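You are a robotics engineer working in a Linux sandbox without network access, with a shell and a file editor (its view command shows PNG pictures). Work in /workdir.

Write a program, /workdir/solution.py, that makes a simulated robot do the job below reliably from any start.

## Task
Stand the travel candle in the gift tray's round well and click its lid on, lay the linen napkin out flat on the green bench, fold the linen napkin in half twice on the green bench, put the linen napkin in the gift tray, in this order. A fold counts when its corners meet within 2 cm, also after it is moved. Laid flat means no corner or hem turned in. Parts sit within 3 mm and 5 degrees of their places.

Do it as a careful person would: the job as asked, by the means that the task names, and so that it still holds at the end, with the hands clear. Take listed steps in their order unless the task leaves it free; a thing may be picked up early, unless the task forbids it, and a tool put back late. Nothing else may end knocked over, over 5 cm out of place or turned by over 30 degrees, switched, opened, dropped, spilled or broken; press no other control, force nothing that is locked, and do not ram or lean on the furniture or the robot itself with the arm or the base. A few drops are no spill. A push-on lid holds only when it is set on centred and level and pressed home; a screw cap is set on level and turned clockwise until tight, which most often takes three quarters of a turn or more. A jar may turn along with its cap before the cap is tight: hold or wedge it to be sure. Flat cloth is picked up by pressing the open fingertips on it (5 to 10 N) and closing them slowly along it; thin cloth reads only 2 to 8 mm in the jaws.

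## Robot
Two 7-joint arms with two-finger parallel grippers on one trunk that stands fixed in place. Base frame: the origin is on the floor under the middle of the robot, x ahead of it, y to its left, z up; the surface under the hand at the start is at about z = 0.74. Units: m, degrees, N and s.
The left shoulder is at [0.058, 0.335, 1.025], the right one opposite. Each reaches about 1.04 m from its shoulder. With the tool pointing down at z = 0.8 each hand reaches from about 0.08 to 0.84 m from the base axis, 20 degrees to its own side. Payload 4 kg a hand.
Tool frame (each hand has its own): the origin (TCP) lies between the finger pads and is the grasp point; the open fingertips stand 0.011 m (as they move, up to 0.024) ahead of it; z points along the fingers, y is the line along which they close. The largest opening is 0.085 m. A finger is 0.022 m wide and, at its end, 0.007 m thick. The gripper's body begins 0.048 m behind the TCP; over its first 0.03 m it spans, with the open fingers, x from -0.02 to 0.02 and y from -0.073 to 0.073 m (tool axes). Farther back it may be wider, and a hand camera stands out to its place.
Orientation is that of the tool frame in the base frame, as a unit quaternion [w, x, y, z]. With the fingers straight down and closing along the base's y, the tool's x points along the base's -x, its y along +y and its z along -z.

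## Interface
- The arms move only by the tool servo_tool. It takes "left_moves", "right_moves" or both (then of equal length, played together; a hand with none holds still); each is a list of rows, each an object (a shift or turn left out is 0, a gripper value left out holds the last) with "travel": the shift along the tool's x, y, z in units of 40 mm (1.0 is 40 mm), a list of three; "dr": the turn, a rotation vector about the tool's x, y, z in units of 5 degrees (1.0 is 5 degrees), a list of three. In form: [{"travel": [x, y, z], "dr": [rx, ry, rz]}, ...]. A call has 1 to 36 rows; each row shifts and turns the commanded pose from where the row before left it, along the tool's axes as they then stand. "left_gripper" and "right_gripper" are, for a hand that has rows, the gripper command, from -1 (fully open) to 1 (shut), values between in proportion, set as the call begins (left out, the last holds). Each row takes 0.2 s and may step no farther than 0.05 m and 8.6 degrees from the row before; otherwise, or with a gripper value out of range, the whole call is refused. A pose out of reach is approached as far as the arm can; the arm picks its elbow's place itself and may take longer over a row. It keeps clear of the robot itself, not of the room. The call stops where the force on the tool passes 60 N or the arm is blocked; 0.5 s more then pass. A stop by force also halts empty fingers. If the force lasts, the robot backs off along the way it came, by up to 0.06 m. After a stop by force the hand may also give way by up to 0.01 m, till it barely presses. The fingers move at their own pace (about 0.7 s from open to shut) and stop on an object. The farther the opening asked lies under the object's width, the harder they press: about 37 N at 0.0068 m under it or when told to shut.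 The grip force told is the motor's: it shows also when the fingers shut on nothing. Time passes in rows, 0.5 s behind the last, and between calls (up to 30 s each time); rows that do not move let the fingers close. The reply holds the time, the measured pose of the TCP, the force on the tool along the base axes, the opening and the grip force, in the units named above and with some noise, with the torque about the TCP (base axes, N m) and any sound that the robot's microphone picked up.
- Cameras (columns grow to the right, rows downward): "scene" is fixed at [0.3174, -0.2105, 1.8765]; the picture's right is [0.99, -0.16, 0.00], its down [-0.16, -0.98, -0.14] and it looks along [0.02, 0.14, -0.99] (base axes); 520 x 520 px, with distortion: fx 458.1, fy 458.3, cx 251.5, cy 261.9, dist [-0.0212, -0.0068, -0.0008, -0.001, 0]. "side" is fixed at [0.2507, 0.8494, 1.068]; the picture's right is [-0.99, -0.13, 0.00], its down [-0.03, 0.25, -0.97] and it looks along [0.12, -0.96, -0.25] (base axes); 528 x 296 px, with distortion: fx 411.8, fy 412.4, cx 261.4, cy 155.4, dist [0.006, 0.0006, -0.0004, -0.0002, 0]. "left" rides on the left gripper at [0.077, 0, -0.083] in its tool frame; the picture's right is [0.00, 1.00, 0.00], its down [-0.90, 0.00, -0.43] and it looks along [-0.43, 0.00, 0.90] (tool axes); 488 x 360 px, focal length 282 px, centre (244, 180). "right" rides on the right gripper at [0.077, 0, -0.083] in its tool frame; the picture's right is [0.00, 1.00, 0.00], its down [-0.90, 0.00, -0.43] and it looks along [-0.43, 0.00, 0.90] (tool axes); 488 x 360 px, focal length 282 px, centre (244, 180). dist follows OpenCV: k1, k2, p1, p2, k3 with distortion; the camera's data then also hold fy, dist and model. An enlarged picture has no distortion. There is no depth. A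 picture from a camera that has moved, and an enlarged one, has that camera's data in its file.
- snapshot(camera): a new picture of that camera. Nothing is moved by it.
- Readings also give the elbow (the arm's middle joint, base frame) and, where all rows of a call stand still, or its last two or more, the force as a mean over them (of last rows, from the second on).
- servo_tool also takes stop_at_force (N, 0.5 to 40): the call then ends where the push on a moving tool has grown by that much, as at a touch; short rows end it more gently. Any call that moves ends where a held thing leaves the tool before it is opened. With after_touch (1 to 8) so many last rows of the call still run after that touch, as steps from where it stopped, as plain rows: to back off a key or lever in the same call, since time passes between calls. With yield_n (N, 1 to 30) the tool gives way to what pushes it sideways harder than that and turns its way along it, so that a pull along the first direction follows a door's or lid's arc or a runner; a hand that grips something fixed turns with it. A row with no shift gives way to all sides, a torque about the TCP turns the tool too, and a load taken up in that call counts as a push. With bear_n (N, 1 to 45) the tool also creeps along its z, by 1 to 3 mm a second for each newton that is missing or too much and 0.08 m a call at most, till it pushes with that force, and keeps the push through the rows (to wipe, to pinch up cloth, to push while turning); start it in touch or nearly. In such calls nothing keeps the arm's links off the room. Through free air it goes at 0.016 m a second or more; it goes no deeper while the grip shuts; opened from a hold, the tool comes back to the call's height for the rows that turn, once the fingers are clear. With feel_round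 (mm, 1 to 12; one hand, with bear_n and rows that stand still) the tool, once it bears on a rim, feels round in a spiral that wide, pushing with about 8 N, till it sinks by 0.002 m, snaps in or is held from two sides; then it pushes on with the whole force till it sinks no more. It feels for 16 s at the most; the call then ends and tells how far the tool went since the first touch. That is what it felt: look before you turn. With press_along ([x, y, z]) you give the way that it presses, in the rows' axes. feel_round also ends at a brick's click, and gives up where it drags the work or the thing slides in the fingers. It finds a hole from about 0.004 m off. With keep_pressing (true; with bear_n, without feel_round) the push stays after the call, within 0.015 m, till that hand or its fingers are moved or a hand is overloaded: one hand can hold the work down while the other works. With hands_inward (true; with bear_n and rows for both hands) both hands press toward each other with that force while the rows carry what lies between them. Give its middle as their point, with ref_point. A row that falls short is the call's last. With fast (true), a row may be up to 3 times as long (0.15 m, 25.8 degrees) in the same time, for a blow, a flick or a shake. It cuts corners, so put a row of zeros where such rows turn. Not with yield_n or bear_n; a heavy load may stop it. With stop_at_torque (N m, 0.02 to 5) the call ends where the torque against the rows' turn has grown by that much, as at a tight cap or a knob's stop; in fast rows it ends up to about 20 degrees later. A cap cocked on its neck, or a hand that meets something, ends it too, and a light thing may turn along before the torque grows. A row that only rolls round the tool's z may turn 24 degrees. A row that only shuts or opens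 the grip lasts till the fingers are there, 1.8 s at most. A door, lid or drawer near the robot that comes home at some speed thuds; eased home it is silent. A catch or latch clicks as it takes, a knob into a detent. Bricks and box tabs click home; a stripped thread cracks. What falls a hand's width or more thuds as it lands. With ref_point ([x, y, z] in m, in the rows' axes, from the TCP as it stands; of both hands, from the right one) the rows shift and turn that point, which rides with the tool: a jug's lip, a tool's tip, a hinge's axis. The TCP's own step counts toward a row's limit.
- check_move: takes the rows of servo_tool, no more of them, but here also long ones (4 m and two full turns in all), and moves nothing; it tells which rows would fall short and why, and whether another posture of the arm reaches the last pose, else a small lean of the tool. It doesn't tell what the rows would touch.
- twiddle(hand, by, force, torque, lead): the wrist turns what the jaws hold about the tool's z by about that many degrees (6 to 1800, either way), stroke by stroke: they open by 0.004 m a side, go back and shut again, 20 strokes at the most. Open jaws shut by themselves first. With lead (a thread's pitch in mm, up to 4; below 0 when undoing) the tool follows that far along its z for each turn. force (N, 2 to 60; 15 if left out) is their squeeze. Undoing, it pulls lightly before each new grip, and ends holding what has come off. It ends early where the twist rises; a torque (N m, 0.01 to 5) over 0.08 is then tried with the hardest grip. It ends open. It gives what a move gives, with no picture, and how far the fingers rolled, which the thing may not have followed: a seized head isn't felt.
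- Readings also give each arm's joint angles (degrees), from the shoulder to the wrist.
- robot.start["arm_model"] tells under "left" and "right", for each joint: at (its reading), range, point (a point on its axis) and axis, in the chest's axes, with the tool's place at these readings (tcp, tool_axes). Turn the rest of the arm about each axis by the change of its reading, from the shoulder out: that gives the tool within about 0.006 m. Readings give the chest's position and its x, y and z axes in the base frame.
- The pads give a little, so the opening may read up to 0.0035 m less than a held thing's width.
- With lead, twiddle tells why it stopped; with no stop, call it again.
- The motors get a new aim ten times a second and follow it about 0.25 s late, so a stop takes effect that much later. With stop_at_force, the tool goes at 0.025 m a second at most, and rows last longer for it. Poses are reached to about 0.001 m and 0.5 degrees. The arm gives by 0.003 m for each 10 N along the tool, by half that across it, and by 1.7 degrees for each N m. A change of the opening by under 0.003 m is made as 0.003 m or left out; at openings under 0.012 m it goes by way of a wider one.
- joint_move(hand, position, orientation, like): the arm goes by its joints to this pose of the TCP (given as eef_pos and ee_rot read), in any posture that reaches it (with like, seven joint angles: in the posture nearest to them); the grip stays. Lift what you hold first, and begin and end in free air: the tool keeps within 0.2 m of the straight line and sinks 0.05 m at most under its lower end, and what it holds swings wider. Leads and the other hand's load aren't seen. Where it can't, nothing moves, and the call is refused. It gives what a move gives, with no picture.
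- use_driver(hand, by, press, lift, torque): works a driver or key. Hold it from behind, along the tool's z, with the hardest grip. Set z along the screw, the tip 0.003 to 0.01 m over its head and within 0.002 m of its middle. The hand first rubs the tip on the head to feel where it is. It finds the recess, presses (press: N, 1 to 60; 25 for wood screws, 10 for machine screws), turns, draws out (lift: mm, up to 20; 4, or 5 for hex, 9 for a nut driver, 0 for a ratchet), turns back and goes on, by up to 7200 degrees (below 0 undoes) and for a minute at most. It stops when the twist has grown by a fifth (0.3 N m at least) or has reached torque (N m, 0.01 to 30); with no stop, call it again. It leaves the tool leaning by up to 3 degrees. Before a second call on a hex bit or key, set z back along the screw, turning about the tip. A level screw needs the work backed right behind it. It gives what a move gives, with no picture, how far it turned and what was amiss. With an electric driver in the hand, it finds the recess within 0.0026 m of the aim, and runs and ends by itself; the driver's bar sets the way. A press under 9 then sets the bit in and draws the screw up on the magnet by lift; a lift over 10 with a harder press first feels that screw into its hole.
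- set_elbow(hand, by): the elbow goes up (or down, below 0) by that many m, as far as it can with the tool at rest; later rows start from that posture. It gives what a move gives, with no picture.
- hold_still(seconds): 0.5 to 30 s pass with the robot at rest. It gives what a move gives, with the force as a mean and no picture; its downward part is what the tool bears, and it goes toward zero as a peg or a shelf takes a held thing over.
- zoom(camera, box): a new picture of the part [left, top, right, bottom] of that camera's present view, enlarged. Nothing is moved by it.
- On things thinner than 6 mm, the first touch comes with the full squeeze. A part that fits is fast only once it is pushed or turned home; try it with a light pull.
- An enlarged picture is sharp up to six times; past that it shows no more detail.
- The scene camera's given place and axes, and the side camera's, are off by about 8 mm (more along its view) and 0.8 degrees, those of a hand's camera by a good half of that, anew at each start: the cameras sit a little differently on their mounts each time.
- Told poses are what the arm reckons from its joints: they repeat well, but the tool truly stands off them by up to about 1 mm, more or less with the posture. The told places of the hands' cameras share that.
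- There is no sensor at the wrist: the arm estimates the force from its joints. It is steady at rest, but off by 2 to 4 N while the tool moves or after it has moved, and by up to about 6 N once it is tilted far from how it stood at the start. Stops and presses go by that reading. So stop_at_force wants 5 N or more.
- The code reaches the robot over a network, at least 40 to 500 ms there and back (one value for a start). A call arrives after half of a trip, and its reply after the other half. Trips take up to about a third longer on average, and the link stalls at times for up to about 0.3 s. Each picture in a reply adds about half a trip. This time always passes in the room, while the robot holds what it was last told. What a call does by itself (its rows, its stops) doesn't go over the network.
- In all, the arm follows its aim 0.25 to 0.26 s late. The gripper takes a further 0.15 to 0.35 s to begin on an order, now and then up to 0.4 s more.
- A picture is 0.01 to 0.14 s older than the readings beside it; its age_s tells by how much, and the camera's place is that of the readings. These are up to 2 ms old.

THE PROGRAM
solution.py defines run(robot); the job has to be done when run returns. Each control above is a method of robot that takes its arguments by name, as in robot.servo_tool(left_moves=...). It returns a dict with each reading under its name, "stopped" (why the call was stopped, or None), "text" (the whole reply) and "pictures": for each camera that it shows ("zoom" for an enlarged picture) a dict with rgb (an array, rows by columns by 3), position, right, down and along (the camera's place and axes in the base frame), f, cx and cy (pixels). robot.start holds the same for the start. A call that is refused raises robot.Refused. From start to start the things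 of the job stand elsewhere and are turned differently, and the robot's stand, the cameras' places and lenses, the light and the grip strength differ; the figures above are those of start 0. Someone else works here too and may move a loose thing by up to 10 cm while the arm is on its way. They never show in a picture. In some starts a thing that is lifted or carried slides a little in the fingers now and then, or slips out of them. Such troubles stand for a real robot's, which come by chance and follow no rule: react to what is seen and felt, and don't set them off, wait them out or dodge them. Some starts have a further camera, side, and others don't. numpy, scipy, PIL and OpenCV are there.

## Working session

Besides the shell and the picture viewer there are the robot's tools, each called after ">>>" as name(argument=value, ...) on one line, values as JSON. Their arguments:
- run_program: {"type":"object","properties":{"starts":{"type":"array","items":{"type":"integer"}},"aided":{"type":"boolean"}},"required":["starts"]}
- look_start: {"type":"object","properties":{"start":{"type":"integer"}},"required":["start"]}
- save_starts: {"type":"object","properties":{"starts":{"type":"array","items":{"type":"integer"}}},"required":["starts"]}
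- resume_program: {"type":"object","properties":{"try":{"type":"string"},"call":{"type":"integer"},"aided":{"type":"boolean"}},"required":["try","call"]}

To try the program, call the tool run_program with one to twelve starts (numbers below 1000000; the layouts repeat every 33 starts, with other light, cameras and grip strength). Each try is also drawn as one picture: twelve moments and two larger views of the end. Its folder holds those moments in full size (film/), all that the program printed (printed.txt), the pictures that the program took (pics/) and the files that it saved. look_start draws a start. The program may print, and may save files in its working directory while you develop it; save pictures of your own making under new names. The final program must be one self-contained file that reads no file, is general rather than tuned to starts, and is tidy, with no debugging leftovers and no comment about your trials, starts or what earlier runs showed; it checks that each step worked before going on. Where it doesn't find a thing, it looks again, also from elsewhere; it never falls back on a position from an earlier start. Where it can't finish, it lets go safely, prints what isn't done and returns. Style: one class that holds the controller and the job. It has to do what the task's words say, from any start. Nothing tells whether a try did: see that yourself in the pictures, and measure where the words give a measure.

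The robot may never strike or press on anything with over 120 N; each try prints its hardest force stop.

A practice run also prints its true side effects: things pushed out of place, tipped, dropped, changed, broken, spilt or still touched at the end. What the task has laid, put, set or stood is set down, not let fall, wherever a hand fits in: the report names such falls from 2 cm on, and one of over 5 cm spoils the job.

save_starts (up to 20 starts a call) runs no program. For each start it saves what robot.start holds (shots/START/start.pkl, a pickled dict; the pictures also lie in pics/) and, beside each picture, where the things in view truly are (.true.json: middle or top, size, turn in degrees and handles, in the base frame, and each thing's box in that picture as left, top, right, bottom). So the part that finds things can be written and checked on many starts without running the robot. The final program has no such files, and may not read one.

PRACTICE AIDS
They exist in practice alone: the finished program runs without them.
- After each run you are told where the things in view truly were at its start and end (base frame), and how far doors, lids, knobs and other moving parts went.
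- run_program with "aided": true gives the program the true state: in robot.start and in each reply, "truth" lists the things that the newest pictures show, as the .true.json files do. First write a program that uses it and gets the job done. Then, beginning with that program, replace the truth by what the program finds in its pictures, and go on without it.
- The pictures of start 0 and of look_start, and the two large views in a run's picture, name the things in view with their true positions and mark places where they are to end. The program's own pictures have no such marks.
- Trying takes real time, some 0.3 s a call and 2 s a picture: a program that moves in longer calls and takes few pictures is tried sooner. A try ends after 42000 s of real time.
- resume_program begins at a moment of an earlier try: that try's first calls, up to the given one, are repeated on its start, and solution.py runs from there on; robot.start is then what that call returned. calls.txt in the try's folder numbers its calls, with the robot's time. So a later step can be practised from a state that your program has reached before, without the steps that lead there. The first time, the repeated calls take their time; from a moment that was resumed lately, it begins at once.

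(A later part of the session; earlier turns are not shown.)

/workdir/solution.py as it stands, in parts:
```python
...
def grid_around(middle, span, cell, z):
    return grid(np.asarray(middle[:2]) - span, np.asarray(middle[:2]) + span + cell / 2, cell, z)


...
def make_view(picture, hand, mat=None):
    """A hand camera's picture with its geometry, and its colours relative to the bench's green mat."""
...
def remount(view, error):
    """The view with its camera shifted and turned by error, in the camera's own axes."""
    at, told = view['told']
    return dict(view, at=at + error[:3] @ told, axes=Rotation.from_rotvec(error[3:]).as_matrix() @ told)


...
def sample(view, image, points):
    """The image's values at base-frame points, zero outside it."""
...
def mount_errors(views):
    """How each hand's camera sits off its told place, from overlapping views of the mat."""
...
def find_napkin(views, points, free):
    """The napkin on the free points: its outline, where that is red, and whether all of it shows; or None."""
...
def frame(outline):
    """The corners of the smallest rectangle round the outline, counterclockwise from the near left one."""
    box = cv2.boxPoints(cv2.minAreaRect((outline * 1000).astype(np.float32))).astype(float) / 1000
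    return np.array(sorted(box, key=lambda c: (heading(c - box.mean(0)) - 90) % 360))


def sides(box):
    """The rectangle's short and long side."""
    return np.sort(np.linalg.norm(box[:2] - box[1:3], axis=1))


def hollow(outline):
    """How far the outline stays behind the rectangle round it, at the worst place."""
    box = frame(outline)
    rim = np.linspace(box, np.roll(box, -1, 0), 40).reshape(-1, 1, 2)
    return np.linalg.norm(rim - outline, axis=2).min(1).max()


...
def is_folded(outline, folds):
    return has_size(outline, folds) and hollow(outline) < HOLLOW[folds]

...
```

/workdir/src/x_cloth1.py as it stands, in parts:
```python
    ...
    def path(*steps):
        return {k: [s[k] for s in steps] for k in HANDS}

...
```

```bash
cd /workdir; sed -n 1,62p solution.py; sed -n 400,690p solution.py
```

```text
"""Packs the gift tray: candle into its well, lid clicked on, napkin spread, folded twice and laid in.

Everything is found with the two hand cameras. A pose is the 6-vector (x, y, z, yaw, lean x, lean y):
at yaw 0 the fingers point down and close along the base's y, with the camera on the robot's side.
"""
import contextlib
import itertools
import math

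import cv2
import numpy as np
from scipy.ndimage import gaussian_filter1d, minimum_filter1d
from scipy.optimize import least_squares
from scipy.spatial import cKDTree
from scipy.spatial.transform import Rotation

HANDS = ('left', 'right')
SIDE = {'left': 1, 'right': -1}
SHOULDER = {'left': np.array([0.058, 0.335, 1.025]), 'right': np.array([0.058, -0.335, 1.025])}
UPPER_ARM, FOREARM, WRIST_TO_TCP = 0.421, 0.314, 0.309
WRIST_NEAREST, WRIST_FARTHEST = 0.25, 0.71
FINGERS_DOWN = np.diag([-1.0, 1.0, -1.0])
# The widest opening, the opening from which cloth is pinched, and how far the fingers reach over a crease.
WIDEST, PINCH, BITE = 0.085, 0.046, 0.03
# Balls that cover fingers, knuckles, camera and wrist: x, y, z in the tool's axes, and the radius.
HAND_BALLS = np.array([[0, 0.025, 0, 0.02], [0, -0.025, 0, 0.02], [0, 0.047, -0.06, 0.025], [0, -0.047, -0.06, 0.025],
                       [0.08, 0.035, -0.1, 0.028], [0.08, -0.035, -0.1, 0.028], [0, 0, -0.11, 0.045],
                       [0, 0, -0.17, 0.047], [0, 0, -0.24, 0.05], [0, 0, -WRIST_TO_TCP, 0.062]])

PATIENCE = 3300  # s after which no new attempt is begun
BENCH = 0.74
BENCH_RIM = 0.014  # from the bench's front edge to its green mat
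STAND_EDGE = 0.16  # how far the robot's own stand, which is level with the bench, reaches ahead
FREE_AIR = 0.89  # a height of the TCP that is clear of all things on the bench
CELL = 0.002
NAPKIN_SIDE = 0.338
WHOLE_HEM = 0.145  # half the distance of two hands that hold a whole hem
HANGING = (NAPKIN_SIDE - PINCH) / 2  # how far the halves hang from the pinched middle line
RIDGE = 0.085  # how high the crease is lifted so that both layers rise
TWO_LAYERS, BUNCHED = 0.0022, 0.006  # the openings over which the jaws hold two layers, and more than a ridge
OPENED = 0.095  # the area from which the napkin is no longer a heap
# By how much the outline of the napkin may be too small, too large and hollow: flat, folded once, folded twice.
SHORTFALL, EXCESS, HOLLOW = (0.006, 0.012, 0.005), (0.009, 0.009, 0.0095), (0.013, 0.021, 0.019)
THICKEST = 0.0125  # of the twice folded napkin, when all its layers lie straight
TRAY_SIZE = np.array([0.294, 0.222])
TRAY_TOP, TRAY_FLOOR = 0.764, 0.745
WELL_OFFSET, COMPARTMENT_OFFSET, COMPARTMENT_SIDE = 0.111, -0.033, 0.21
# Round things. radius, far_drop, contrast: the edge that the camera follows; bias: how much too far away
# shading makes it look. width, height: the size. tips: how high over its foot the fingertips take it.
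# seat: what it goes on or into. floor, rim, over: the height of its foot when it is seated, when it is
# caught on the seat's rim, and when it is carried over the seat.
ROUND = {
    'candle': {'radius': 0.023, 'far_drop': 0.005, 'contrast': 0.4, 'bias': 0.0008, 'width': 0.049, 'height': 0.040,
               'tips': 0.0225, 'seat': 'well', 'floor': 0.748, 'rim': TRAY_TOP, 'over': 0.78},
    'lid': {'radius': 0.0257, 'far_drop': 0.0, 'contrast': 0.4, 'bias': -0.0004, 'width': 0.054, 'height': 0.012,
            'tips': 0.0015, 'seat': 'candle', 'floor': 0.778, 'rim': 0.788, 'over': 0.805},
    'well': {'radius': 0.026, 'far_drop': 0.0, 'contrast': 0.25, 'bias': -0.001},
}


# ---------------------------------------------------------------------------------- geometry

            whole = np.abs([length(long), length(short)] - TRAY_SIZE).max() < 0.025
            return corners.mean(0), unit(long) if whole else None
    return None, None


# ---------------------------------------------------------------------- finding the napkin

def cross(a, b):
    return a[..., 0] * b[..., 1] - a[..., 1] * b[..., 0]


def trace(mask, points):
    """A mask's outline, counterclockwise, with a point every millimetre."""
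    cells = max(cv2.findContours(mask.astype(np.uint8), cv2.RETR_EXTERNAL, cv2.CHAIN_APPROX_NONE)[0], key=len)[:, 0]
    line = gaussian_filter1d(points[cells[:, 1], cells[:, 0], :2], 1.2, axis=0, mode='wrap')
    line = line if cross(line, np.roll(line, -1, 0)).sum() > 0 else line[::-1]
    line = np.vstack([line, line[0]])
    run = np.append(0, np.cumsum(np.linalg.norm(np.diff(line, axis=0), axis=1)))
    return np.column_stack([np.interp(np.arange(0, run[-1], 0.001), run, c) for c in line.T])


def find_napkin(views, points, free):
    """The napkin on the free points: its outline, where that is red, and whether all of it shows; or None."""
    bare, covered = bench_map(views, points)
    cell, covered = points[1, 0, 0] - points[0, 0, 0], covered & free
    linen = np.any([sample(v, v['clear'] & (v['warm'] > 0.2) & (np.abs(v['blue'] - 0.02) < 0.08), points) > 0.5
                    for v in views], 0)
    red = np.any([sample(v, v['clear'] & (v['warm'] > 0.55), points) > 0.5 for v in views], 0)
    parts = [b for b in blobs(shrink(covered, 4)) if (b & linen).sum() > max(0.4 * b.sum(), 0.004 / cell ** 2)
             and (b & red).sum() > 0.004 * b.sum()]
    if not parts:
        return None
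    mask = grow(parts[0], 9) & grow(shrink(covered, 2), 3) & covered
    outline = trace(mask, points)
    return {'outline': outline, 'red': cKDTree(points[red & mask][:, :2]).query(outline)[0] < 0.006,
            'whole': bare[grow(mask, 3) & ~mask].mean() > 0.97}


def find_newcomer(before, after, points):
    """The outline of what has come into the tray between two views of it, or None."""
    change = np.abs(sample(after, after['warm'], points) - sample(before, before['warm'], points)) > 0.05
    parts = blobs(shrink(grow(change & (sample(after, after['clear'], points) > 0.99), 2), 10))
    return trace(grow(parts[0], 12) & shrink(grow(change, 3), 3), points) if parts else None


def inner_angles(outline, reach):
    back, ahead = np.roll(outline, reach, 0) - outline, np.roll(outline, -reach, 0) - outline
    return np.degrees(np.arctan2(cross(ahead, back), (ahead * back).sum(1))) % 360


def vertex(outline, k, reach=30):
    """The outline at its point k: the place, the way inward, and how much it looks like a corner of the napkin."""
    sides = [np.take(outline, k + way * np.arange(6, reach + 6), 0, mode='wrap') for way in (1, -1)]
    middles, ways = [s.mean(0) for s in sides], [unit(s[-10:].mean(0) - s[:10].mean(0)) for s in sides]
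    tip = middles[0] + ways[0] * cross(middles[1] - middles[0], ways[1]) / max(cross(*ways), 0.2)
    bent = max(np.abs(cross(s - m, w)).max() for s, m, w in zip(sides, middles, ways))
    blunt = np.linalg.norm(outline - tip, axis=1).min()
    angle = heading([ways[0] @ ways[1], cross(*ways)]) % 360
    return {'index': k, 'at': tip if blunt < 0.006 else outline[k], 'inward': toward(heading(ways[0]) + angle / 2),
            'angle': angle,
            'square': 1 / (1 + ((angle - 90) / (15 if angle > 90 else 30)) ** 2 + ((blunt + 2 * bent) / 0.007) ** 2)}


def vertices(outline):
    angles = inner_angles(outline, 30)
    return [vertex(outline, k) for k in np.flatnonzero((angles < 150) & (angles == minimum_filter1d(angles, 30, mode='wrap')))]


def ranked_pairs(napkin, trailing, weights):
    """Pairs of points that likely lie on one hem, at best at its corners: (score, first, next), the best first.

    trailing tells for each point of the outline how far it lies behind the edge that was last held: what hung
    lowest is a true corner or hem, while the held edge may be a mere fold. weights tell how much that counts
    for the point that trails less and for the one that trails more. In a heap, a red stripe marks a hem; once
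    the napkin is open, a puckered hem comes first, to be stretched.
    """
    outline = napkin['outline']
    jutting, notches = vertices(outline), np.clip(inner_angles(outline, 20) - 190, 0, None)
    opened = area(outline) > OPENED
    plain = [dict(vertex(outline, k), square=0.0) for k in range(0, len(outline), 25)]
    pairs = []
    for a, b in itertools.chain(itertools.permutations(jutting, 2), itertools.product(jutting, plain),
                                itertools.product(plain, jutting)):
        between = (a['index'] + np.arange((b['index'] - a['index']) % len(outline))) % len(outline)
        span, way, run = length(b['at'] - a['at']), unit(b['at'] - a['at']), len(between) / 1000
        if span < 0.17 or run > 0.45:
            continue
        straight = 1 / (1 + (np.abs(cross(outline[between] - a['at'], way)).max() / 0.02) ** 2)
        fitting = 1 / (1 + ((span - np.clip(span, 0.3, 0.34)) / 0.015) ** 2)
        limit = min(0.21 + 0.2 * straight, NAPKIN_SIDE + 0.013)
        behind = np.sort(np.clip(trailing[[a['index'], b['index']]], 0, 0.25))
        puckered = notches[between].max() > 55 and behind[1] > 0.06
        score = (1.4 * max(a['square'], b['square']) + 0.7 * min(a['square'], b['square']) + straight * (0.3 + fitting)
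                 + 3 * min(run, limit) - 6 * max(run - limit, 0) - notches[between].sum() / 2500 + behind @ weights
                 + (2.5 * puckered if opened else 0.8 * napkin['red'][between].mean()))
        pairs.append((score, a, b))
    return sorted(pairs, key=lambda pair: -pair[0])


def inside(outline, points):
    """How far each point lies inside the outline."""
    distance, k = cKDTree(outline).query(points)
    along = np.roll(outline, -3, 0) - np.roll(outline, 3, 0)
    return distance * np.sign(cross(along[k], points - outline[k]))


def pinch_spot(outline, point, closing, opening):
    """The place nearest to a point at which both fingertips stand on the cloth, and how far off that is."""
    spots = grid_around(point, 0.06, CELL, 0)[..., :2].reshape(-1, 2)
    margin = np.minimum(*(inside(outline, spots + s * (opening / 2 + 0.0035) * closing) for s in (1, -1)))
    off = np.linalg.norm(spots - point, axis=1) + 5 * np.clip(0.007 - margin, 0, None)
    return spots[off.argmin()], off.min()


def frame(outline):
    """The corners of the smallest rectangle round the outline, counterclockwise from the near left one."""
    box = cv2.boxPoints(cv2.minAreaRect((outline * 1000).astype(np.float32))).astype(float) / 1000
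    return np.array(sorted(box, key=lambda c: (heading(c - box.mean(0)) - 90) % 360))


def sides(box):
    """The rectangle's short and long side."""
    return np.sort(np.linalg.norm(box[:2] - box[1:3], axis=1))


def hollow(outline):
    """How far the outline stays behind the rectangle round it, at the worst place."""
    box = frame(outline)
    rim = np.linspace(box, np.roll(box, -1, 0), 40).reshape(-1, 1, 2)
    return np.linalg.norm(rim - outline, axis=2).min(1).max()


def square_rim(outline):
    """Points along each side of the square that the whole napkin could fill, in the order of the frame."""
    box = frame(outline)
    for k in (1, 3):
        lack = NAPKIN_SIDE - length(box[k] - box[0])
        if lack > 0.012:
            box = box + lack * np.outer(np.sign((box - box.mean(0)) @ (box[k] - box[0])), unit(box[k] - box[0]))
    return np.linspace(box, np.roll(box, -1, 0), 40, axis=1)


def flaws(outline):
    """Where the outline stays behind the whole napkin's square: (point of the square, point of the outline)."""
    rim = square_rim(outline).reshape(-1, 2)
    lacks, nearest = cKDTree(outline).query(rim)
    found = []
    while lacks.max() > 0.0085:
        k = lacks.argmax()
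        found.append((rim[k], outline[nearest[k]]))
        lacks[np.linalg.norm(rim - rim[k], axis=1) < 0.06] = 0
    return found


def middle_line(outline):
    """The middles of the crease and of the hems of the once folded napkin."""
    box = frame(outline)
    crease, hem = (outline[np.linalg.norm(outline - box[k].mean(0), axis=1).argmin()] for k in ([2, 3], [0, 1]))
    out = turned(unit(box[0] + box[3] - box[1] - box[2]), -90)
    crease, hem = (box.mean(0) + (end - box.mean(0)) @ out * out for end in (crease, hem))
    return hem + out * min(length(crease - hem), NAPKIN_SIDE / 2 + 0.002), hem


def area(outline):
    return cross(outline, np.roll(outline, -1, 0)).sum() / 2


def thickness(views, outline, floor):
    """How high the folded napkin stands over the floor, but for its highest tenth, by the parallax of its weave in
    two views. A pleat or a turned hem, which the top layer hides, shows in this."""
    bands = [view['log'].mean(2) - blur(view['log'].mean(2), 2.5) for view in views]
    weaves = [np.clip(band, -0.015, 0.015) * ~grow(np.abs(band) > 0.05, 3) for band in bands]
    points, heights, match = grid_around(frame(outline).mean(0), 0.11, 0.001, floor), np.arange(-0.004, 0.04, 0.001), []
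    for height in heights:
        a, b = (sample(view, weave, points + [0, 0, height]) for view, weave in zip(views, weaves))
        match.append(blur(a * b, 8) / np.sqrt(blur(a * a, 8) * blur(b * b, 8) + 1e-10))
    sure = (np.max(match, 0) > 0.3) & (inside(outline, points[..., :2]) > 0.008)
    return np.percentile(heights[np.argmax(match, 0)][sure], 90) if sure.any() else heights[-1]


def has_size(outline, folds):
    """Whether the outline is as long and wide as the napkin folded so many times; 0 for the napkin laid flat."""
    off = sides(frame(outline)) - NAPKIN_SIDE / np.array([[1, 1], [2, 1], [2, 2]][folds])
    return off.min() > -SHORTFALL[folds] and off.max() < EXCESS[folds]


def is_folded(outline, folds):
    return has_size(outline, folds) and hollow(outline) < HOLLOW[folds]

# ---------------------------------------------------------------------- controller and job

class GiftPacker:
    """Moves the two arms and does the job step by step; a step that can't be done raises RuntimeError."""

    def __init__(self, robot):
        self.robot, self.now = robot, robot.start
        self.mat = dict.fromkeys(HANDS)
        self.mount = dict.fromkeys(HANDS, np.zeros(6))
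        self.front = self.well = self.tray = self.tray_axis = self.napkin = None
        # The way along x in which the napkin was last laid out, and where the hands then let it go.
        self.laid, self.held = 0, []
        self.clicked = False

    # ------------------------------------------------------------------------------ moving

    def at(self, hand):
        """The hand's measured pose."""
        position, (w, x, y, z) = self.now[hand + '_eef_pos'], self.now[hand + '_ee_rot']
        tool = Rotation.from_quat([x, y, z, w]).as_matrix()
        lean = unit(tool[:2, 2]) * math.degrees(math.atan2(length(tool[:2, 2]), -tool[2, 2]))
        yaw = -heading((axes(pose(position, 0, 0, lean)).T @ tool)[:2, 0])
        wound = heading(position - SHOULDER[hand]) + SIDE[hand] * (180 - self.now[hand + '_joint angles'][6])
        return pose(position, position[2], wound + wrap(yaw - wound), lean)

    def width(self, hand):
        return self.now[hand + '_width']

    def is_at(self, hand, p):
        miss = self.at(hand) - p
        return length(miss[:3]) < 0.004 and abs(wrap(miss[3])) + length(miss[4:]) < 4

    def move(self, paths, step=0.048, turn=8.3, width=None, rows=1, **options):
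        """Takes the hands together through their waypoints, and tells what stopped them, if anything."""
        ways = [np.vstack([self.at(hand), path]) for hand, path in paths.items()]
        ways = np.array([np.pad(w, ((0, max(map(len, ways)) - len(w)), (0, 0)), 'edge') for w in ways])
        legs = np.diff(ways, axis=1)
        need = np.maximum(np.linalg.norm(legs[..., :3], axis=2) / step,
                          (np.abs(legs[..., 3]) + np.linalg.norm(legs[..., 4:], axis=2)) / turn).max(0)
        knots = np.append(0, np.cumsum(need + 1e-6))
        count, moves = max(rows, math.ceil(knots[-1] - 1e-3)), {}
        for hand, way in zip(paths, ways):
            way = np.column_stack([np.interp(np.linspace(0, knots[-1], count + 1), knots, c) for c in way.T])
            moves[hand] = [{'travel': (axes(a).T @ (b - a)[:3] / 0.04).tolist(),
                            'dr': (Rotation.from_matrix(axes(a).T @ axes(b)).as_rotvec(degrees=True) / 5).tolist()}
                           for a, b in zip(way, way[1:])]
            if width is not None:
                options[hand + '_gripper'] = float(np.clip(1 - 2 * width / WIDEST, -1, 1))
        for k in range(0, count, 36):
            self.now = self.robot.servo_tool(**{h + '_moves': m[k:k + 36] for h, m in moves.items()}, **options)
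            self.clicked |= 'snap' in self.now['text'] or 'click' in self.now['text']
            if self.now['stopped']:
                return self.now['stopped']
        return None

    def hold(self, hands, rows=1, **options):
        return self.move({hand: self.at(hand) for hand in hands}, rows=rows, **options)

    def try_go(self, targets, width=None):
        """Takes empty hands to their poses, a long way through free air; tells whether they got there."""
        far = [h for h, p in targets.items() if length((p - self.at(h))[:2]) > 0.07 or abs((p - self.at(h))[3]) > 30]
        low = [h for h in far if self.at(h)[2] < FREE_AIR - 0.01]
        if low:
            self.move({hand: lifted(hand, self.at(hand)) for hand in low})
        for hand in far:
            p = lifted(hand, targets[hand])
            x, y, z, w = Rotation.from_matrix(axes(p)).as_quat()
            with contextlib.suppress(self.robot.Refused):
                self.now = self.robot.joint_move(hand=hand, position=p[:3].tolist(), orientation=[w, x, y, z],
                                                 like=elbow_up(hand, p))
        if not all(self.is_at(h, p) and (width is None or abs(self.width(h) - width) < 0.003) for h, p in targets.items()):
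            self.move({h: [lifted(h, p) if h in far else p, p] for h, p in targets.items()}, width=width)
        return all(self.is_at(hand, p) for hand, p in targets.items())

    def go(self, targets, width=None):
        if not (self.try_go(targets, width) or self.try_go(targets, width)):
            raise RuntimeError(f'the {" or ".join(targets)} hand does not get where it should')

    # ----------------------------------------------------------------------------- looking

    def look(self, hand):
        picture = self.robot.snapshot(camera=hand)['pictures'][hand]
        view = remount(make_view(picture, hand, self.mat[hand]), self.mount[hand])
        self.mat[hand] = view['mat']
        return view

    def calibrate(self):
        """Finds the bench's front edge and how the cameras sit on the hands, from views of the mat."""
        self.go({hand: pose((0.36, SIDE[hand] * 0.22), 1.1, SIDE[hand] * 10) for hand in reversed(HANDS)}, WIDEST)
        views = [self.look(hand) for hand in HANDS]
        x = min(find_front(views) + 0.2, 0.58)
        for yaw, z in ((190, 0.92), (100, 0.92), (10, 0.9), (10, 1.0)):
            self.go({hand: pose((x, SIDE[hand] * 0.23), z, SIDE[hand] * yaw) for hand in HANDS}, WIDEST)
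            views += [self.look(hand) for hand in HANDS]
        self.mount = mount_errors(views)
        self.front = find_front([remount(view, self.mount[view['hand']]) for view in views])

    def survey(self, finder):
        """Looks over the bench from one place after another till finder, given a view, finds something."""
        for ahead, aside, z in ((0.05, 0.25, 1.1), (0.0, 0.4, 1.05), (0.15, 0.15, 1.05), (0.2, 0.35, 1.0)):
            self.go({h: reaching(h, (max(self.front + ahead, 0.3), SIDE[h] * min(aside, 0.3 + 0.1 * SIDE[h])), z, SIDE[h] * 15)
                     for h in HANDS}, WIDEST)
```

```bash
cd /workdir; sed -n 897,945p solution.py; sed -n 1160,1430p solution.py; ls runs/029_start308/pics | grep png | tr '\n' ' '; cat runs/029_start308/pics/$(ls runs/029_start308/pics | grep left.json | tail -1)
```

```text
    def tips(self, hand):
        """The middle of the fingertips, with its height counted from the bench."""
        p = self.at(hand)
        return p[:3] + axes(p)[:, 2] * tip_ahead(self.width(hand)) - [0, 0, BENCH]

    def has_cloth(self, hand):
        return 0.0005 < self.width(hand) < 0.02

    def park(self, hand):
        self.go({hand: pose((0.36, SIDE[hand] * 0.42), 1.0, SIDE[hand] * 200)})

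    def off_tray(self, points):
        """How far points of the bench lie from the tray."""
        local = (points[..., :2] - self.tray) @ np.array([self.tray_axis, turned(self.tray_axis, 90)]).T
        return (np.abs(local) - TRAY_SIZE / 2).max(-1)

    def compartment(self):
        return self.tray + COMPARTMENT_OFFSET * self.tray_axis

    def workplace(self):
        """The middle of the place for the spread napkin: beside the tray, where both hands reach."""
        return np.array([max(self.front + 0.205, 0.525), max(self.tray[1] + TRAY_SIZE[1] / 2 + 0.225, 0.0)])

    def see_napkin(self):
        """The napkin on the bench, with the views of it from two sides."""
        def find(views, middle, span, cell):
            points = grid_around(middle, span, cell, BENCH + 0.002)
            return find_napkin(views, points, self.off_tray(points) > 0.012)

        for _ in range(5):
            middle = self.napkin
            both = {h: reaching(h, middle + [0, SIDE[h] * 0.13], 1.06, SIDE[h] * 265) for h in HANDS}
            if length(middle - SHOULDER['right'][:2]) < 0.78 and middle[1] < 0.22 and self.try_go(both, WIDEST):
                views = [self.look(hand) for hand in HANDS]
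            else:
                views = []
                self.park('right')
                for aside in (0.1, -0.1):
                    self.go({'left': reaching('left', middle + [-0.03, aside], 1.07, 180, lean=(10, 0))}, WIDEST)
                    views.append(self.look('left'))
            found = find(views, middle, 0.4, 0.0015) or self.survey(lambda view: find([view], view['at'], 0.6, CELL))
            if found is None:
                break
            self.napkin = frame(found['outline']).mean(0)
            if length(self.napkin - middle) < (0.15 if found['whole'] else 0.03):
                return dict(found, views=views)
        raise RuntimeError('the napkin is not found')

    def gather(self, grips):
        return True

    def spread_napkin(self, napkin):
        """Works the napkin open till it lies as a full square, and gives its outline then.

        Where a lay has changed nothing, the hands shun the places they held. Where a flaw outlasts two lays, they
        shun the place opposite to it, and so take the flawed hem itself.
        """
        missed, touches, before, sideways, lays = [], [], 0, False, 0
        while self.now['time_s'] < PATIENCE:
            outline = napkin['outline']
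            if is_folded(outline, 0) and hollow(outline) < (0.008, 0.0105, HOLLOW[0])[min(len(touches), 2)]:
                return outline
            short, long = sides(frame(outline))
            nearly = short > 0.275 and long > 0.325 and area(outline) > 0.93 * short * long
            if not (nearly and self.touch_up(outline, touches)):
                opening, touches, lays = PINCH + 0.008 * min(len(missed), 2), [], (lays + 1) * nearly
                stalled = self.held if not nearly and abs(area(outline) - before) < 0.004 else []
                if nearly and lays % 3 == 0:
                    stalled = [2 * frame(outline).mean(0) - rim for rim, _ in flaws(outline)[:1]] * 2
                grips, way, trailed = self.choose_grips(napkin, opening, missed + 2 * stalled, sideways)
                for hand in set(HANDS) - set(grips):
                    self.park(hand)
                if self.pinch(grips, opening):
                    half = self.lay_anew(grips, way)
                    missed, before, sideways = [], area(outline), way and trailed and half < WHOLE_HEM
                else:
                    missed += [p[:2] for p in grips.values()]
            napkin = self.see_napkin()
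        raise RuntimeError('the napkin does not come to lie flat')

    # --------------------------------------------------------------- folding and packing it

    def yaw_for(self, hand, angle):
        """The yaw, angle or its opposite, that has the camera outward or ahead."""
        return min(angle + np.arange(-540, 541, 180), key=lambda yaw: abs(SIDE[hand] * yaw - 210))

    def fold(self, way, y):
        """Lifts the pinched middle line till both halves hang free, and lays them down along the way, which gives
        x, height and heading of the line between the hands. Tells whether both hands kept the cloth."""
        now = self.stance(HANDS)
        half, (end, height) = now[4] - 0.002, way[-1][:2]
        lift = [(*now[:2], 0.1, now[3], half), (now[0] - 0.04, now[1], HANGING + 0.034, now[3], half)]
        path = [(x, y, z, angle, half) for x, z, angle in way]
        if not (self.sweep(HANDS, lift, 0.025) and self.sweep(HANDS, path[:1], 0.025) and self.sweep(HANDS, path[1:], 0.018)):
            self.lay_anew(HANDS, 0)
            return False
        self.sweep(HANDS, [(end + 0.03 + height / 2, *path[-1][1:])], 0.007, width=0.035)
        self.move({hand: lifted(hand, self.at(hand)) for hand in HANDS})
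        self.napkin, self.laid = np.array([end - HANGING + NAPKIN_SIDE / 4, y]), 0
        return True

    def fold_once(self, outline):
        """Takes the middles of the left and the right hem, and folds."""
        box = frame(outline)
        ends = [box[[0, 3]].mean(0), box[[1, 2]].mean(0)]
        across, last = heading(ends[0] - ends[1]), max(self.front + 0.03, 0.42) + HANGING
        if self.pinch({hand: pinching(hand, end - SIDE[hand] * 0.012 * toward(across), self.yaw_for(hand, across), PINCH)
                       for hand, end in zip(HANDS, ends)}):
            way = self.over_edge(HANGING + 0.009, last) + [(last, 0.004)]
            self.fold([(x, z, 90) for x, z in way], max(self.workplace()[1], 0.02))

    def take_ridge(self, crease, hem, inset):
        """The left hand pinches the crease and lifts it, which raises a ridge in both layers. The right hand shuts
        round that ridge at the hems, leaning as much as it slopes, so that the layers will hang straight. Tells
        whether both hands got both layers; if not, the crease is set down again."""
        out, span, yaw = unit(crease - hem), length(crease - hem) - inset, heading(crease - hem) - 180
        left = pinching('left', crease - inset * out, yaw + 360, PINCH, -12 * out)
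        raised = shifted(left, (math.sqrt(span ** 2 - RIDGE * (RIDGE + PINCH)) - span) * out, RIDGE)
        right = touching('right', hem + 0.016 * out, yaw, 0.007, 41 * out)
        above = shifted(right, -0.012 * out, 0.035)
        if not (self.try_go({'left': shifted(left, z=0.04), 'right': above}, PINCH)
                and self.gather({'left': left}) and self.width('left') > TWO_LAYERS):
            return False
        self.move({'left': raised}, 0.015)
        self.hold(['right'], width=0.066)
        self.move({'right': right}, 0.012)
        for higher in (0.0, 0.01, 0.02):
            self.hold(['right'], width=0.04)
            if higher:
                self.move({'left': shifted(raised, z=higher)}, 0.005)
            for width in (0.022, 0.008):
                self.hold(['right'], width=width)
            self.squeeze(['right'])
            if TWO_LAYERS < self.width('right') < BUNCHED:
                return True
        self.hold(['right'], width=PINCH)
        self.move({'left': shifted(left, z=0.006), 'right': above}, 0.015)
        return False

    def level_ridge(self):
        """Turns the held ridge level, a little over the bench, and stretches it between the hands."""
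        left, right = map(self.tips, HANDS)
        out = unit((left - right)[:2])
        places = {'left': right[:2] + (length(left - right) + 0.002) * out, 'right': right[:2]}
        self.move(kept_apart(lambda splay: {h: touching(h, xy, self.at(h)[3], 0.05, -SIDE[h] * splay * out)
                                            for h, xy in places.items()}, 10), 0.012)
        now = self.stance(HANDS)
        self.sweep(HANDS, [(*now[:4], now[4] + 0.008)], 0.001, stop_at_force=5)

    def low_over_edge(self):
        """The way (x, height, heading) that lowers four layers beyond the bench's front edge and draws them low
        over it, so that each is pulled straight by its own weight. Where the gap to the robot's stand is narrow,
        the hands sway till all hems have dropped into it. The right hand, which holds deeper, keeps a little behind."""
        edge = self.front - BENCH_RIM
        middle, sway = max(edge - 0.06, (STAND_EDGE + edge) / 2 + 0.008), np.interp(edge - STAND_EDGE, [0.03, 0.12], [0.045, 0])
        lowering = [(middle + (-1) ** k * sway, z, 90) for k, z in enumerate(np.linspace(HANGING - 0.004, 0.086, 9))]
        return [(middle + sway, HANGING + 0.039, 90), *lowering, (middle, 0.075, 90), (middle, 0.035, 90),
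                (edge, 0.02, 84), (edge + 0.035, 0.016, 77), (edge + 0.195, 0.016, 77)]

    def fold_again(self, outline, inset):
        """Takes the middle line of both layers, the left hand so far in from the crease, and folds; tells whether
        the hands got through with it."""
        if self.take_ridge(*middle_line(outline), inset):
            self.level_ridge()
            return self.fold(self.low_over_edge(), self.workplace()[1] - 0.035)
        if self.has_cloth('left'):
            self.stroke({'left': (0, 0)}, width=PINCH)
        self.release(HANDS)
        return False

    def scoop(self, edge, out, yaw):
        """One finger holds the folded napkin down while the other pushes its crease up against it."""
        opening = BITE + 0.009
        p = pinching('right', edge + (opening / 2 - BITE) * out, yaw, opening, -3.5 * out)
        self.go({'right': shifted(p, z=0.04)}, opening)
        self.move({'right': shifted(p, z=0.012)}, 0.02)
        self.move({'right': shifted(p, z=0.002)}, 0.005)
        self.hold(['right'], 7, bear_n=8)
        start = self.at('right')
        for width in [*np.arange(opening - 0.008, 0.014, -0.007), 0.005]:
            xy = start[:2] - (opening - max(width, 0.008)) / 2 * out
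            self.move({'right': shifted(self.at('right'), xy - self.at('right')[:2])}, rows=2, bear_n=8, width=width)
        self.squeeze(['right'])
        return self.width('right') > TWO_LAYERS

    def unscoop(self, out):
        """Sets the scooped crease down and lets it go, with the inner finger staying where it is."""
        self.hold(['right'], 5, bear_n=5)
        for width in np.linspace(self.width('right'), 0.024, 3)[1:]:
            shift = (width - self.width('right')) / 2 * out
            self.move({'right': shifted(self.at('right'), shift)}, rows=2, bear_n=5, width=width)
        self.move({'right': lifted('right', self.at('right'))})

    def unfold(self, outline, corner, floor=BENCH):
        """Pinches the folded napkin at the corner where the hems meet and lays it out anew; tells whether it did."""
        box = frame(outline)
        out = unit(box[corner] - box.mean(0))
        spot = pinch_spot(outline, box[corner] - 0.04 * out, out, PINCH)[0]
        grip = pinching('right', spot, self.yaw_for('right', heading(out) + 90), PINCH)
        self.park('left')
        if not self.pinch({'right': shifted(grip, z=floor - BENCH + 0.002)}):
            return False
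        self.lay_anew(['right'], 0)
        return True

    def look_into_tray(self):
        self.go({'right': reaching('right', self.compartment() - [0.03, 0], 1.0, -180, lean=(10, 0))}, WIDEST)
        return self.look('right')

    def see_in_tray(self, empty):
        """The outline of the napkin in the tray, given a view of the empty tray; or None."""
        points = grid_around(self.compartment(), 0.16, 0.001, TRAY_FLOOR + 0.005)
        return find_newcomer(empty, self.look_into_tray(), points)

    def within_tray(self, outline):
        """The outline as far as it lies between the compartment's walls."""
        ways = np.array([self.tray_axis, turned(self.tray_axis, 90)])
        local = (outline - self.compartment()) @ ways.T
        return self.compartment() + np.clip(local, -COMPARTMENT_SIDE / 2, COMPARTMENT_SIDE / 2) @ ways

    def thickness_in_tray(self, outline):
        views = []
        for side in (-1, 1):
            self.go({'right': reaching('right', self.compartment() + [0, side * 0.11], 1.02, side * 85 - 175)})
            views.append(self.look('right'))
        return thickness(views, outline, TRAY_FLOOR)

    def is_packed(self, outline):
        return (has_size(outline, 2) and np.abs(outline - self.within_tray(outline)).max() < 0.005
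                and self.thickness_in_tray(outline) < THICKEST)

    def draw_into_tray(self, outline):
        """Draws the folded napkin by its crease over the rim into the tray; tells whether the hand got hold of it."""
        middle, way = self.compartment(), turned(self.tray_axis, 90)
        way, box = -np.sign(way[1]) * way, frame(outline)
        out = turned(unit(box[3] - box[2]), -90)
        edge = outline[np.linalg.norm(outline - box[2:].mean(0), axis=1).argmin()]
        turn, yaw, ahead = wrap(heading(way) - heading(out)), heading(out) - 90, NAPKIN_SIDE / 4 - BITE + 0.004
        if not self.scoop(edge, out, yaw):
            self.unscoop(out)
            return False
        centre, gate, path = box.mean(0), middle - 0.19 * way, []
        bend = centre + out * cross(gate - centre, way) / cross(out, way)
        for t in np.linspace(0.1, 1, 10):
            on_curve, swung = (1 - t) ** 2 * centre + 2 * t * (1 - t) * bend + t ** 2 * gate, turn * min(1.3 * t, 1)
            path.append((*(on_curve + (ahead + 0.01) * turned(out, swung)), min(0.02 + 0.1 * t, 0.055), yaw + swung, 0))
        inward = [(*(middle + s * way), z, yaw + turn, 0)
                  for s, z in ((-0.06, 0.055), (0, 0.028), (ahead - 0.01, 0.014), (ahead, 0.013))]
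        if self.sweep(['right'], path, 0.015) and self.sweep(['right'], inward, 0.015):
            self.unscoop(way)
        else:
            self.release(['right'])
        self.napkin = (centre + self.tips('right')[:2]) / 2
        return True

    def put_in_tray(self, outline):
        """Puts the folded napkin in the tray and tells whether it lies neatly there; if not, takes it out again."""
        self.park('left')
        self.locate_tray()
        empty = self.look_into_tray()
        outline = self.see_in_tray(empty) if self.draw_into_tray(outline) else None
        if outline is not None and self.is_packed(outline):
            return True
        while outline is not None and self.now['time_s'] < PATIENCE:
            outline = None if self.unfold(self.within_tray(outline), 0, TRAY_FLOOR) else self.see_in_tray(empty)
        return False

    def pack_napkin(self):
        """Spreads the napkin, folds it twice and puts it in the tray; whatever comes out untidy is done anew."""
        self.napkin = self.workplace() + [0.1, 0.3]
        napkin = self.see_napkin()
        while self.now['time_s'] < PATIENCE:
            self.fold_once(self.spread_napkin(napkin))
            napkin, folded = self.see_napkin(), False
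            for inset in (0.0105, 0.008, 0.005):
                if is_folded(napkin['outline'], 1):
                    folded = self.fold_again(napkin['outline'], inset)
                    napkin = self.see_napkin()
            if folded and is_folded(napkin['outline'], 2) and thickness(napkin['views'], napkin['outline'], BENCH) < THICKEST:
                if self.put_in_tray(napkin['outline']):
                    return
                napkin = self.see_napkin()
            if not self.laid and sides(frame(napkin['outline']))[1] < 0.26:
                self.unfold(napkin['outline'], 1)
                napkin = self.see_napkin()
        raise RuntimeError('the napkin does not come to lie neatly folded in the tray')

    # ------------------------------------------------------------------------- the whole job

    def check_candle(self):
        """Makes sure that the closed candle has stayed in the well."""
        top = np.append(self.well, ROUND['lid']['floor'] + ROUND['lid']['height'])
        if all(self.inspect('right', 'lid', top, yaw) is None for yaw in (-70, -110)):
            raise RuntimeError('the closed candle is no longer in the well')
        self.move({'right': lifted('right', self.at('right'))})

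    def stand_back(self):
        """Sets down whatever a hand still holds, and lifts the open hands clear."""
        for hand in HANDS:
            if self.width(hand) > 0.0005 and self.now[hand + '_grasp_force'] > 5:
                here = self.at(hand)
                self.move({hand: shifted(here, z=BENCH + 0.025 - here[2])}, 0.005, stop_at_force=6)
            self.let_go(hand)

    def run(self):
        steps = [('stand the candle in the well', self.stand_candle), ('click its lid on', self.close_candle),
                 ('lay the napkin flat, fold it twice and put it in the tray', self.pack_napkin),
                 ('make sure that the candle still stands in the well', self.check_candle)]
        for k, (_, step) in enumerate(steps):
            try:
                step()
            except (RuntimeError, self.robot.Refused) as trouble:
                print(f'Stopped: {trouble}. Not done: {"; ".join(name for name, _ in steps[k:])}.')
                self.stand_back()
                return
        print('The candle stands closed in the well, and the napkin lies folded in the tray.')


def run(robot):
    GiftPacker(robot).run()
000_left.png 000_right.png 000_scene.png 000_side.png 003_left.png 004_right.png 009_left.png 010_right.png 015_left.png 016_right.png 021_left.png 022_right.png 024_left.png 025_right.png 029_left.png 030_right.png 033_right.png 035_left.png 041_right.png 044_right.png 050_right.png 051_right.png 058_right.png 065_left.png 070_right.png 073_right.png 078_right.png 079_right.png 086_right.png 099_left.png 101_left.png 106_left.png 107_right.png 130_left.png 131_right.png 158_left.png 159_right.png 187_left.png 188_right.png 212_left.png 213_right.png 225_left.png 226_right.png 245_left.png 246_right.png 275_left.png 276_right.png 279_right.png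 281_right.png 304_right.png 306_right.png 308_right.png 311_right.png {"position": [0.4345, 0.1714, 1.1416], "right": [0.9963, -0.086, -0.0017], "down": [-0.0768, -0.8992, 0.4308], "along": [-0.0386, -0.4291, -0.9024], "f": 282.1, "cx": 244.0, "cy": 180.0, "age_s": 0.116}
```

```bash
cd /workdir; cat > /tmp/check029.py <<'E'
import sys, json, glob, os, numpy as np, cv2
sys.path.insert(0,'/workdir')
import solution as S
from PIL import Image
from multiprocessing import Pool
def load(f,hand):
    j=json.load(open(f.replace('.png','.json'))); j['rgb']=np.array(Image.open(f).convert('RGB'))
    for k in ('position','right','down','along'): j[k]=np.array(j[k])
    return j
def one(d):
    fs=sorted(glob.glob(d+'/pics/*_left.png')+glob.glob(d+'/pics/*_right.png'),key=lambda f:int(os.path.basename(f).split('_')[0]))
    fs=[(int(os.path.basename(f).split('_')[0]),os.path.basename(f).split('_')[1][:-4],f) for f in fs]
    fs=[f for f in fs if f[0]>0]
    mat={'left':None,'right':None}; views=[]
    for n,h,f in fs[:10]:
        v=S.make_view(load(f,h),h,mat[h]); mat[h]=v['mat']; views.append(v)
    mount=S.mount_errors(views)
    res=[]
    for (n,h,f),(n2,h2,f2) in zip(fs[10:],fs[11:]):
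        if h=='left' and h2=='right' and n2==n+1 and n>90:
            vs=[S.remount(S.make_view(load(ff,hh),hh,mat[hh]),mount[hh]) for ff,hh in ((f,h),(f2,h2))]
            ps=[load(f,h),load(f2,h2)]
            mid=(ps[0]['position']+ps[1]['position'])[:2]/2
            pts=S.grid_around(mid,0.4,0.0015,S.BENCH+0.002)
            nap=S.find_napkin(vs,pts,pts[...,1]>mid[1]-0.24)
            if nap is None: res.append((n,None)); continue
            o=nap['outline']; c=S.frame(o).mean(0)
            g=S.grid_around(c,0.2,0.00125,S.BENCH+0.003)
            ims=[]
            im=np.dstack([S.sample(vs[0],ps[0]['rgb'][...,k].astype(np.float32),g) for k in range(3)])[::-1,::-1]
            st=[k for k in range(3) if S.is_folded(o,k)]
            res.append((n,dict(sides=S.sides(S.frame(o))*1000,hollow=S.hollow(o)*1000,state=st[0] if st else -1,im=np.clip(im,0,255).astype(np.uint8))))
    return d,res
if __name__=='__main__':
    with Pool(6) as p: out=p.map(one,sorted(glob.glob('runs/029_*')))
    rows=[]
    for d,res in out:
        seq=''.join('?' if r is None else '.' if r['state']<0 else str(r['state']) for n,r in res)
        good=[r for n,r in res if r]
        last=[[r for r in good if r['state']==k][-1] if any(r['state']==k for r in good) else good[-1] for k in range(3)]
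        print(d[-3:],seq,' | '.join('%.0fx%.0f h%.0f'%(*r['sides'],r['hollow']) for r in last))
        row=np.hstack([r['im'] for r in last]).copy(); cv2.putText(row,d[-3:],(5,22),0,0.7,(255,255,0),2); rows.append(row)
    for k in (0,1):
        part=rows[6*k:6*k+6]
        Image.fromarray(np.hstack([np.vstack(part[:3]),np.vstack(part[3:])])).save(f'/tmp/steps029_{k}.png')
E
time python3 /tmp/check029.py
```

```text
300 ...01....001....01.001..........0012.....012 338x343 h10 | 175x338 h10 | 170x173 h8
301 ..........012...........012 339x339 h8 | 172x342 h8 | 174x175 h12
302 ........0012 336x339 h12 | 170x339 h7 | 171x174 h8
303 ...0012 339x340 h5 | 174x339 h7 | 172x174 h9
304 ......012 338x340 h9 | 174x341 h8 | 174x174 h11
305 ...0012 339x340 h9 | 173x340 h9 | 170x173 h7
306 ....001......0..001 340x340 h9 | 173x338 h8 | 173x338 h8
307 .......012 335x338 h8 | 173x340 h8 | 168x173 h6
308 .....012 338x340 h8 | 174x338 h8 | 173x173 h11
309 ......01....001......001...........012 337x340 h7 | 172x338 h7 | 173x175 h13
310 .....001.....................001110012 335x339 h7 | 172x342 h6 | 173x178 h14
311 .....0012 337x338 h9 | 173x339 h8 | 171x174 h9
real	0m31.434s
user	0m55.835s
sys	0m2.822s
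```

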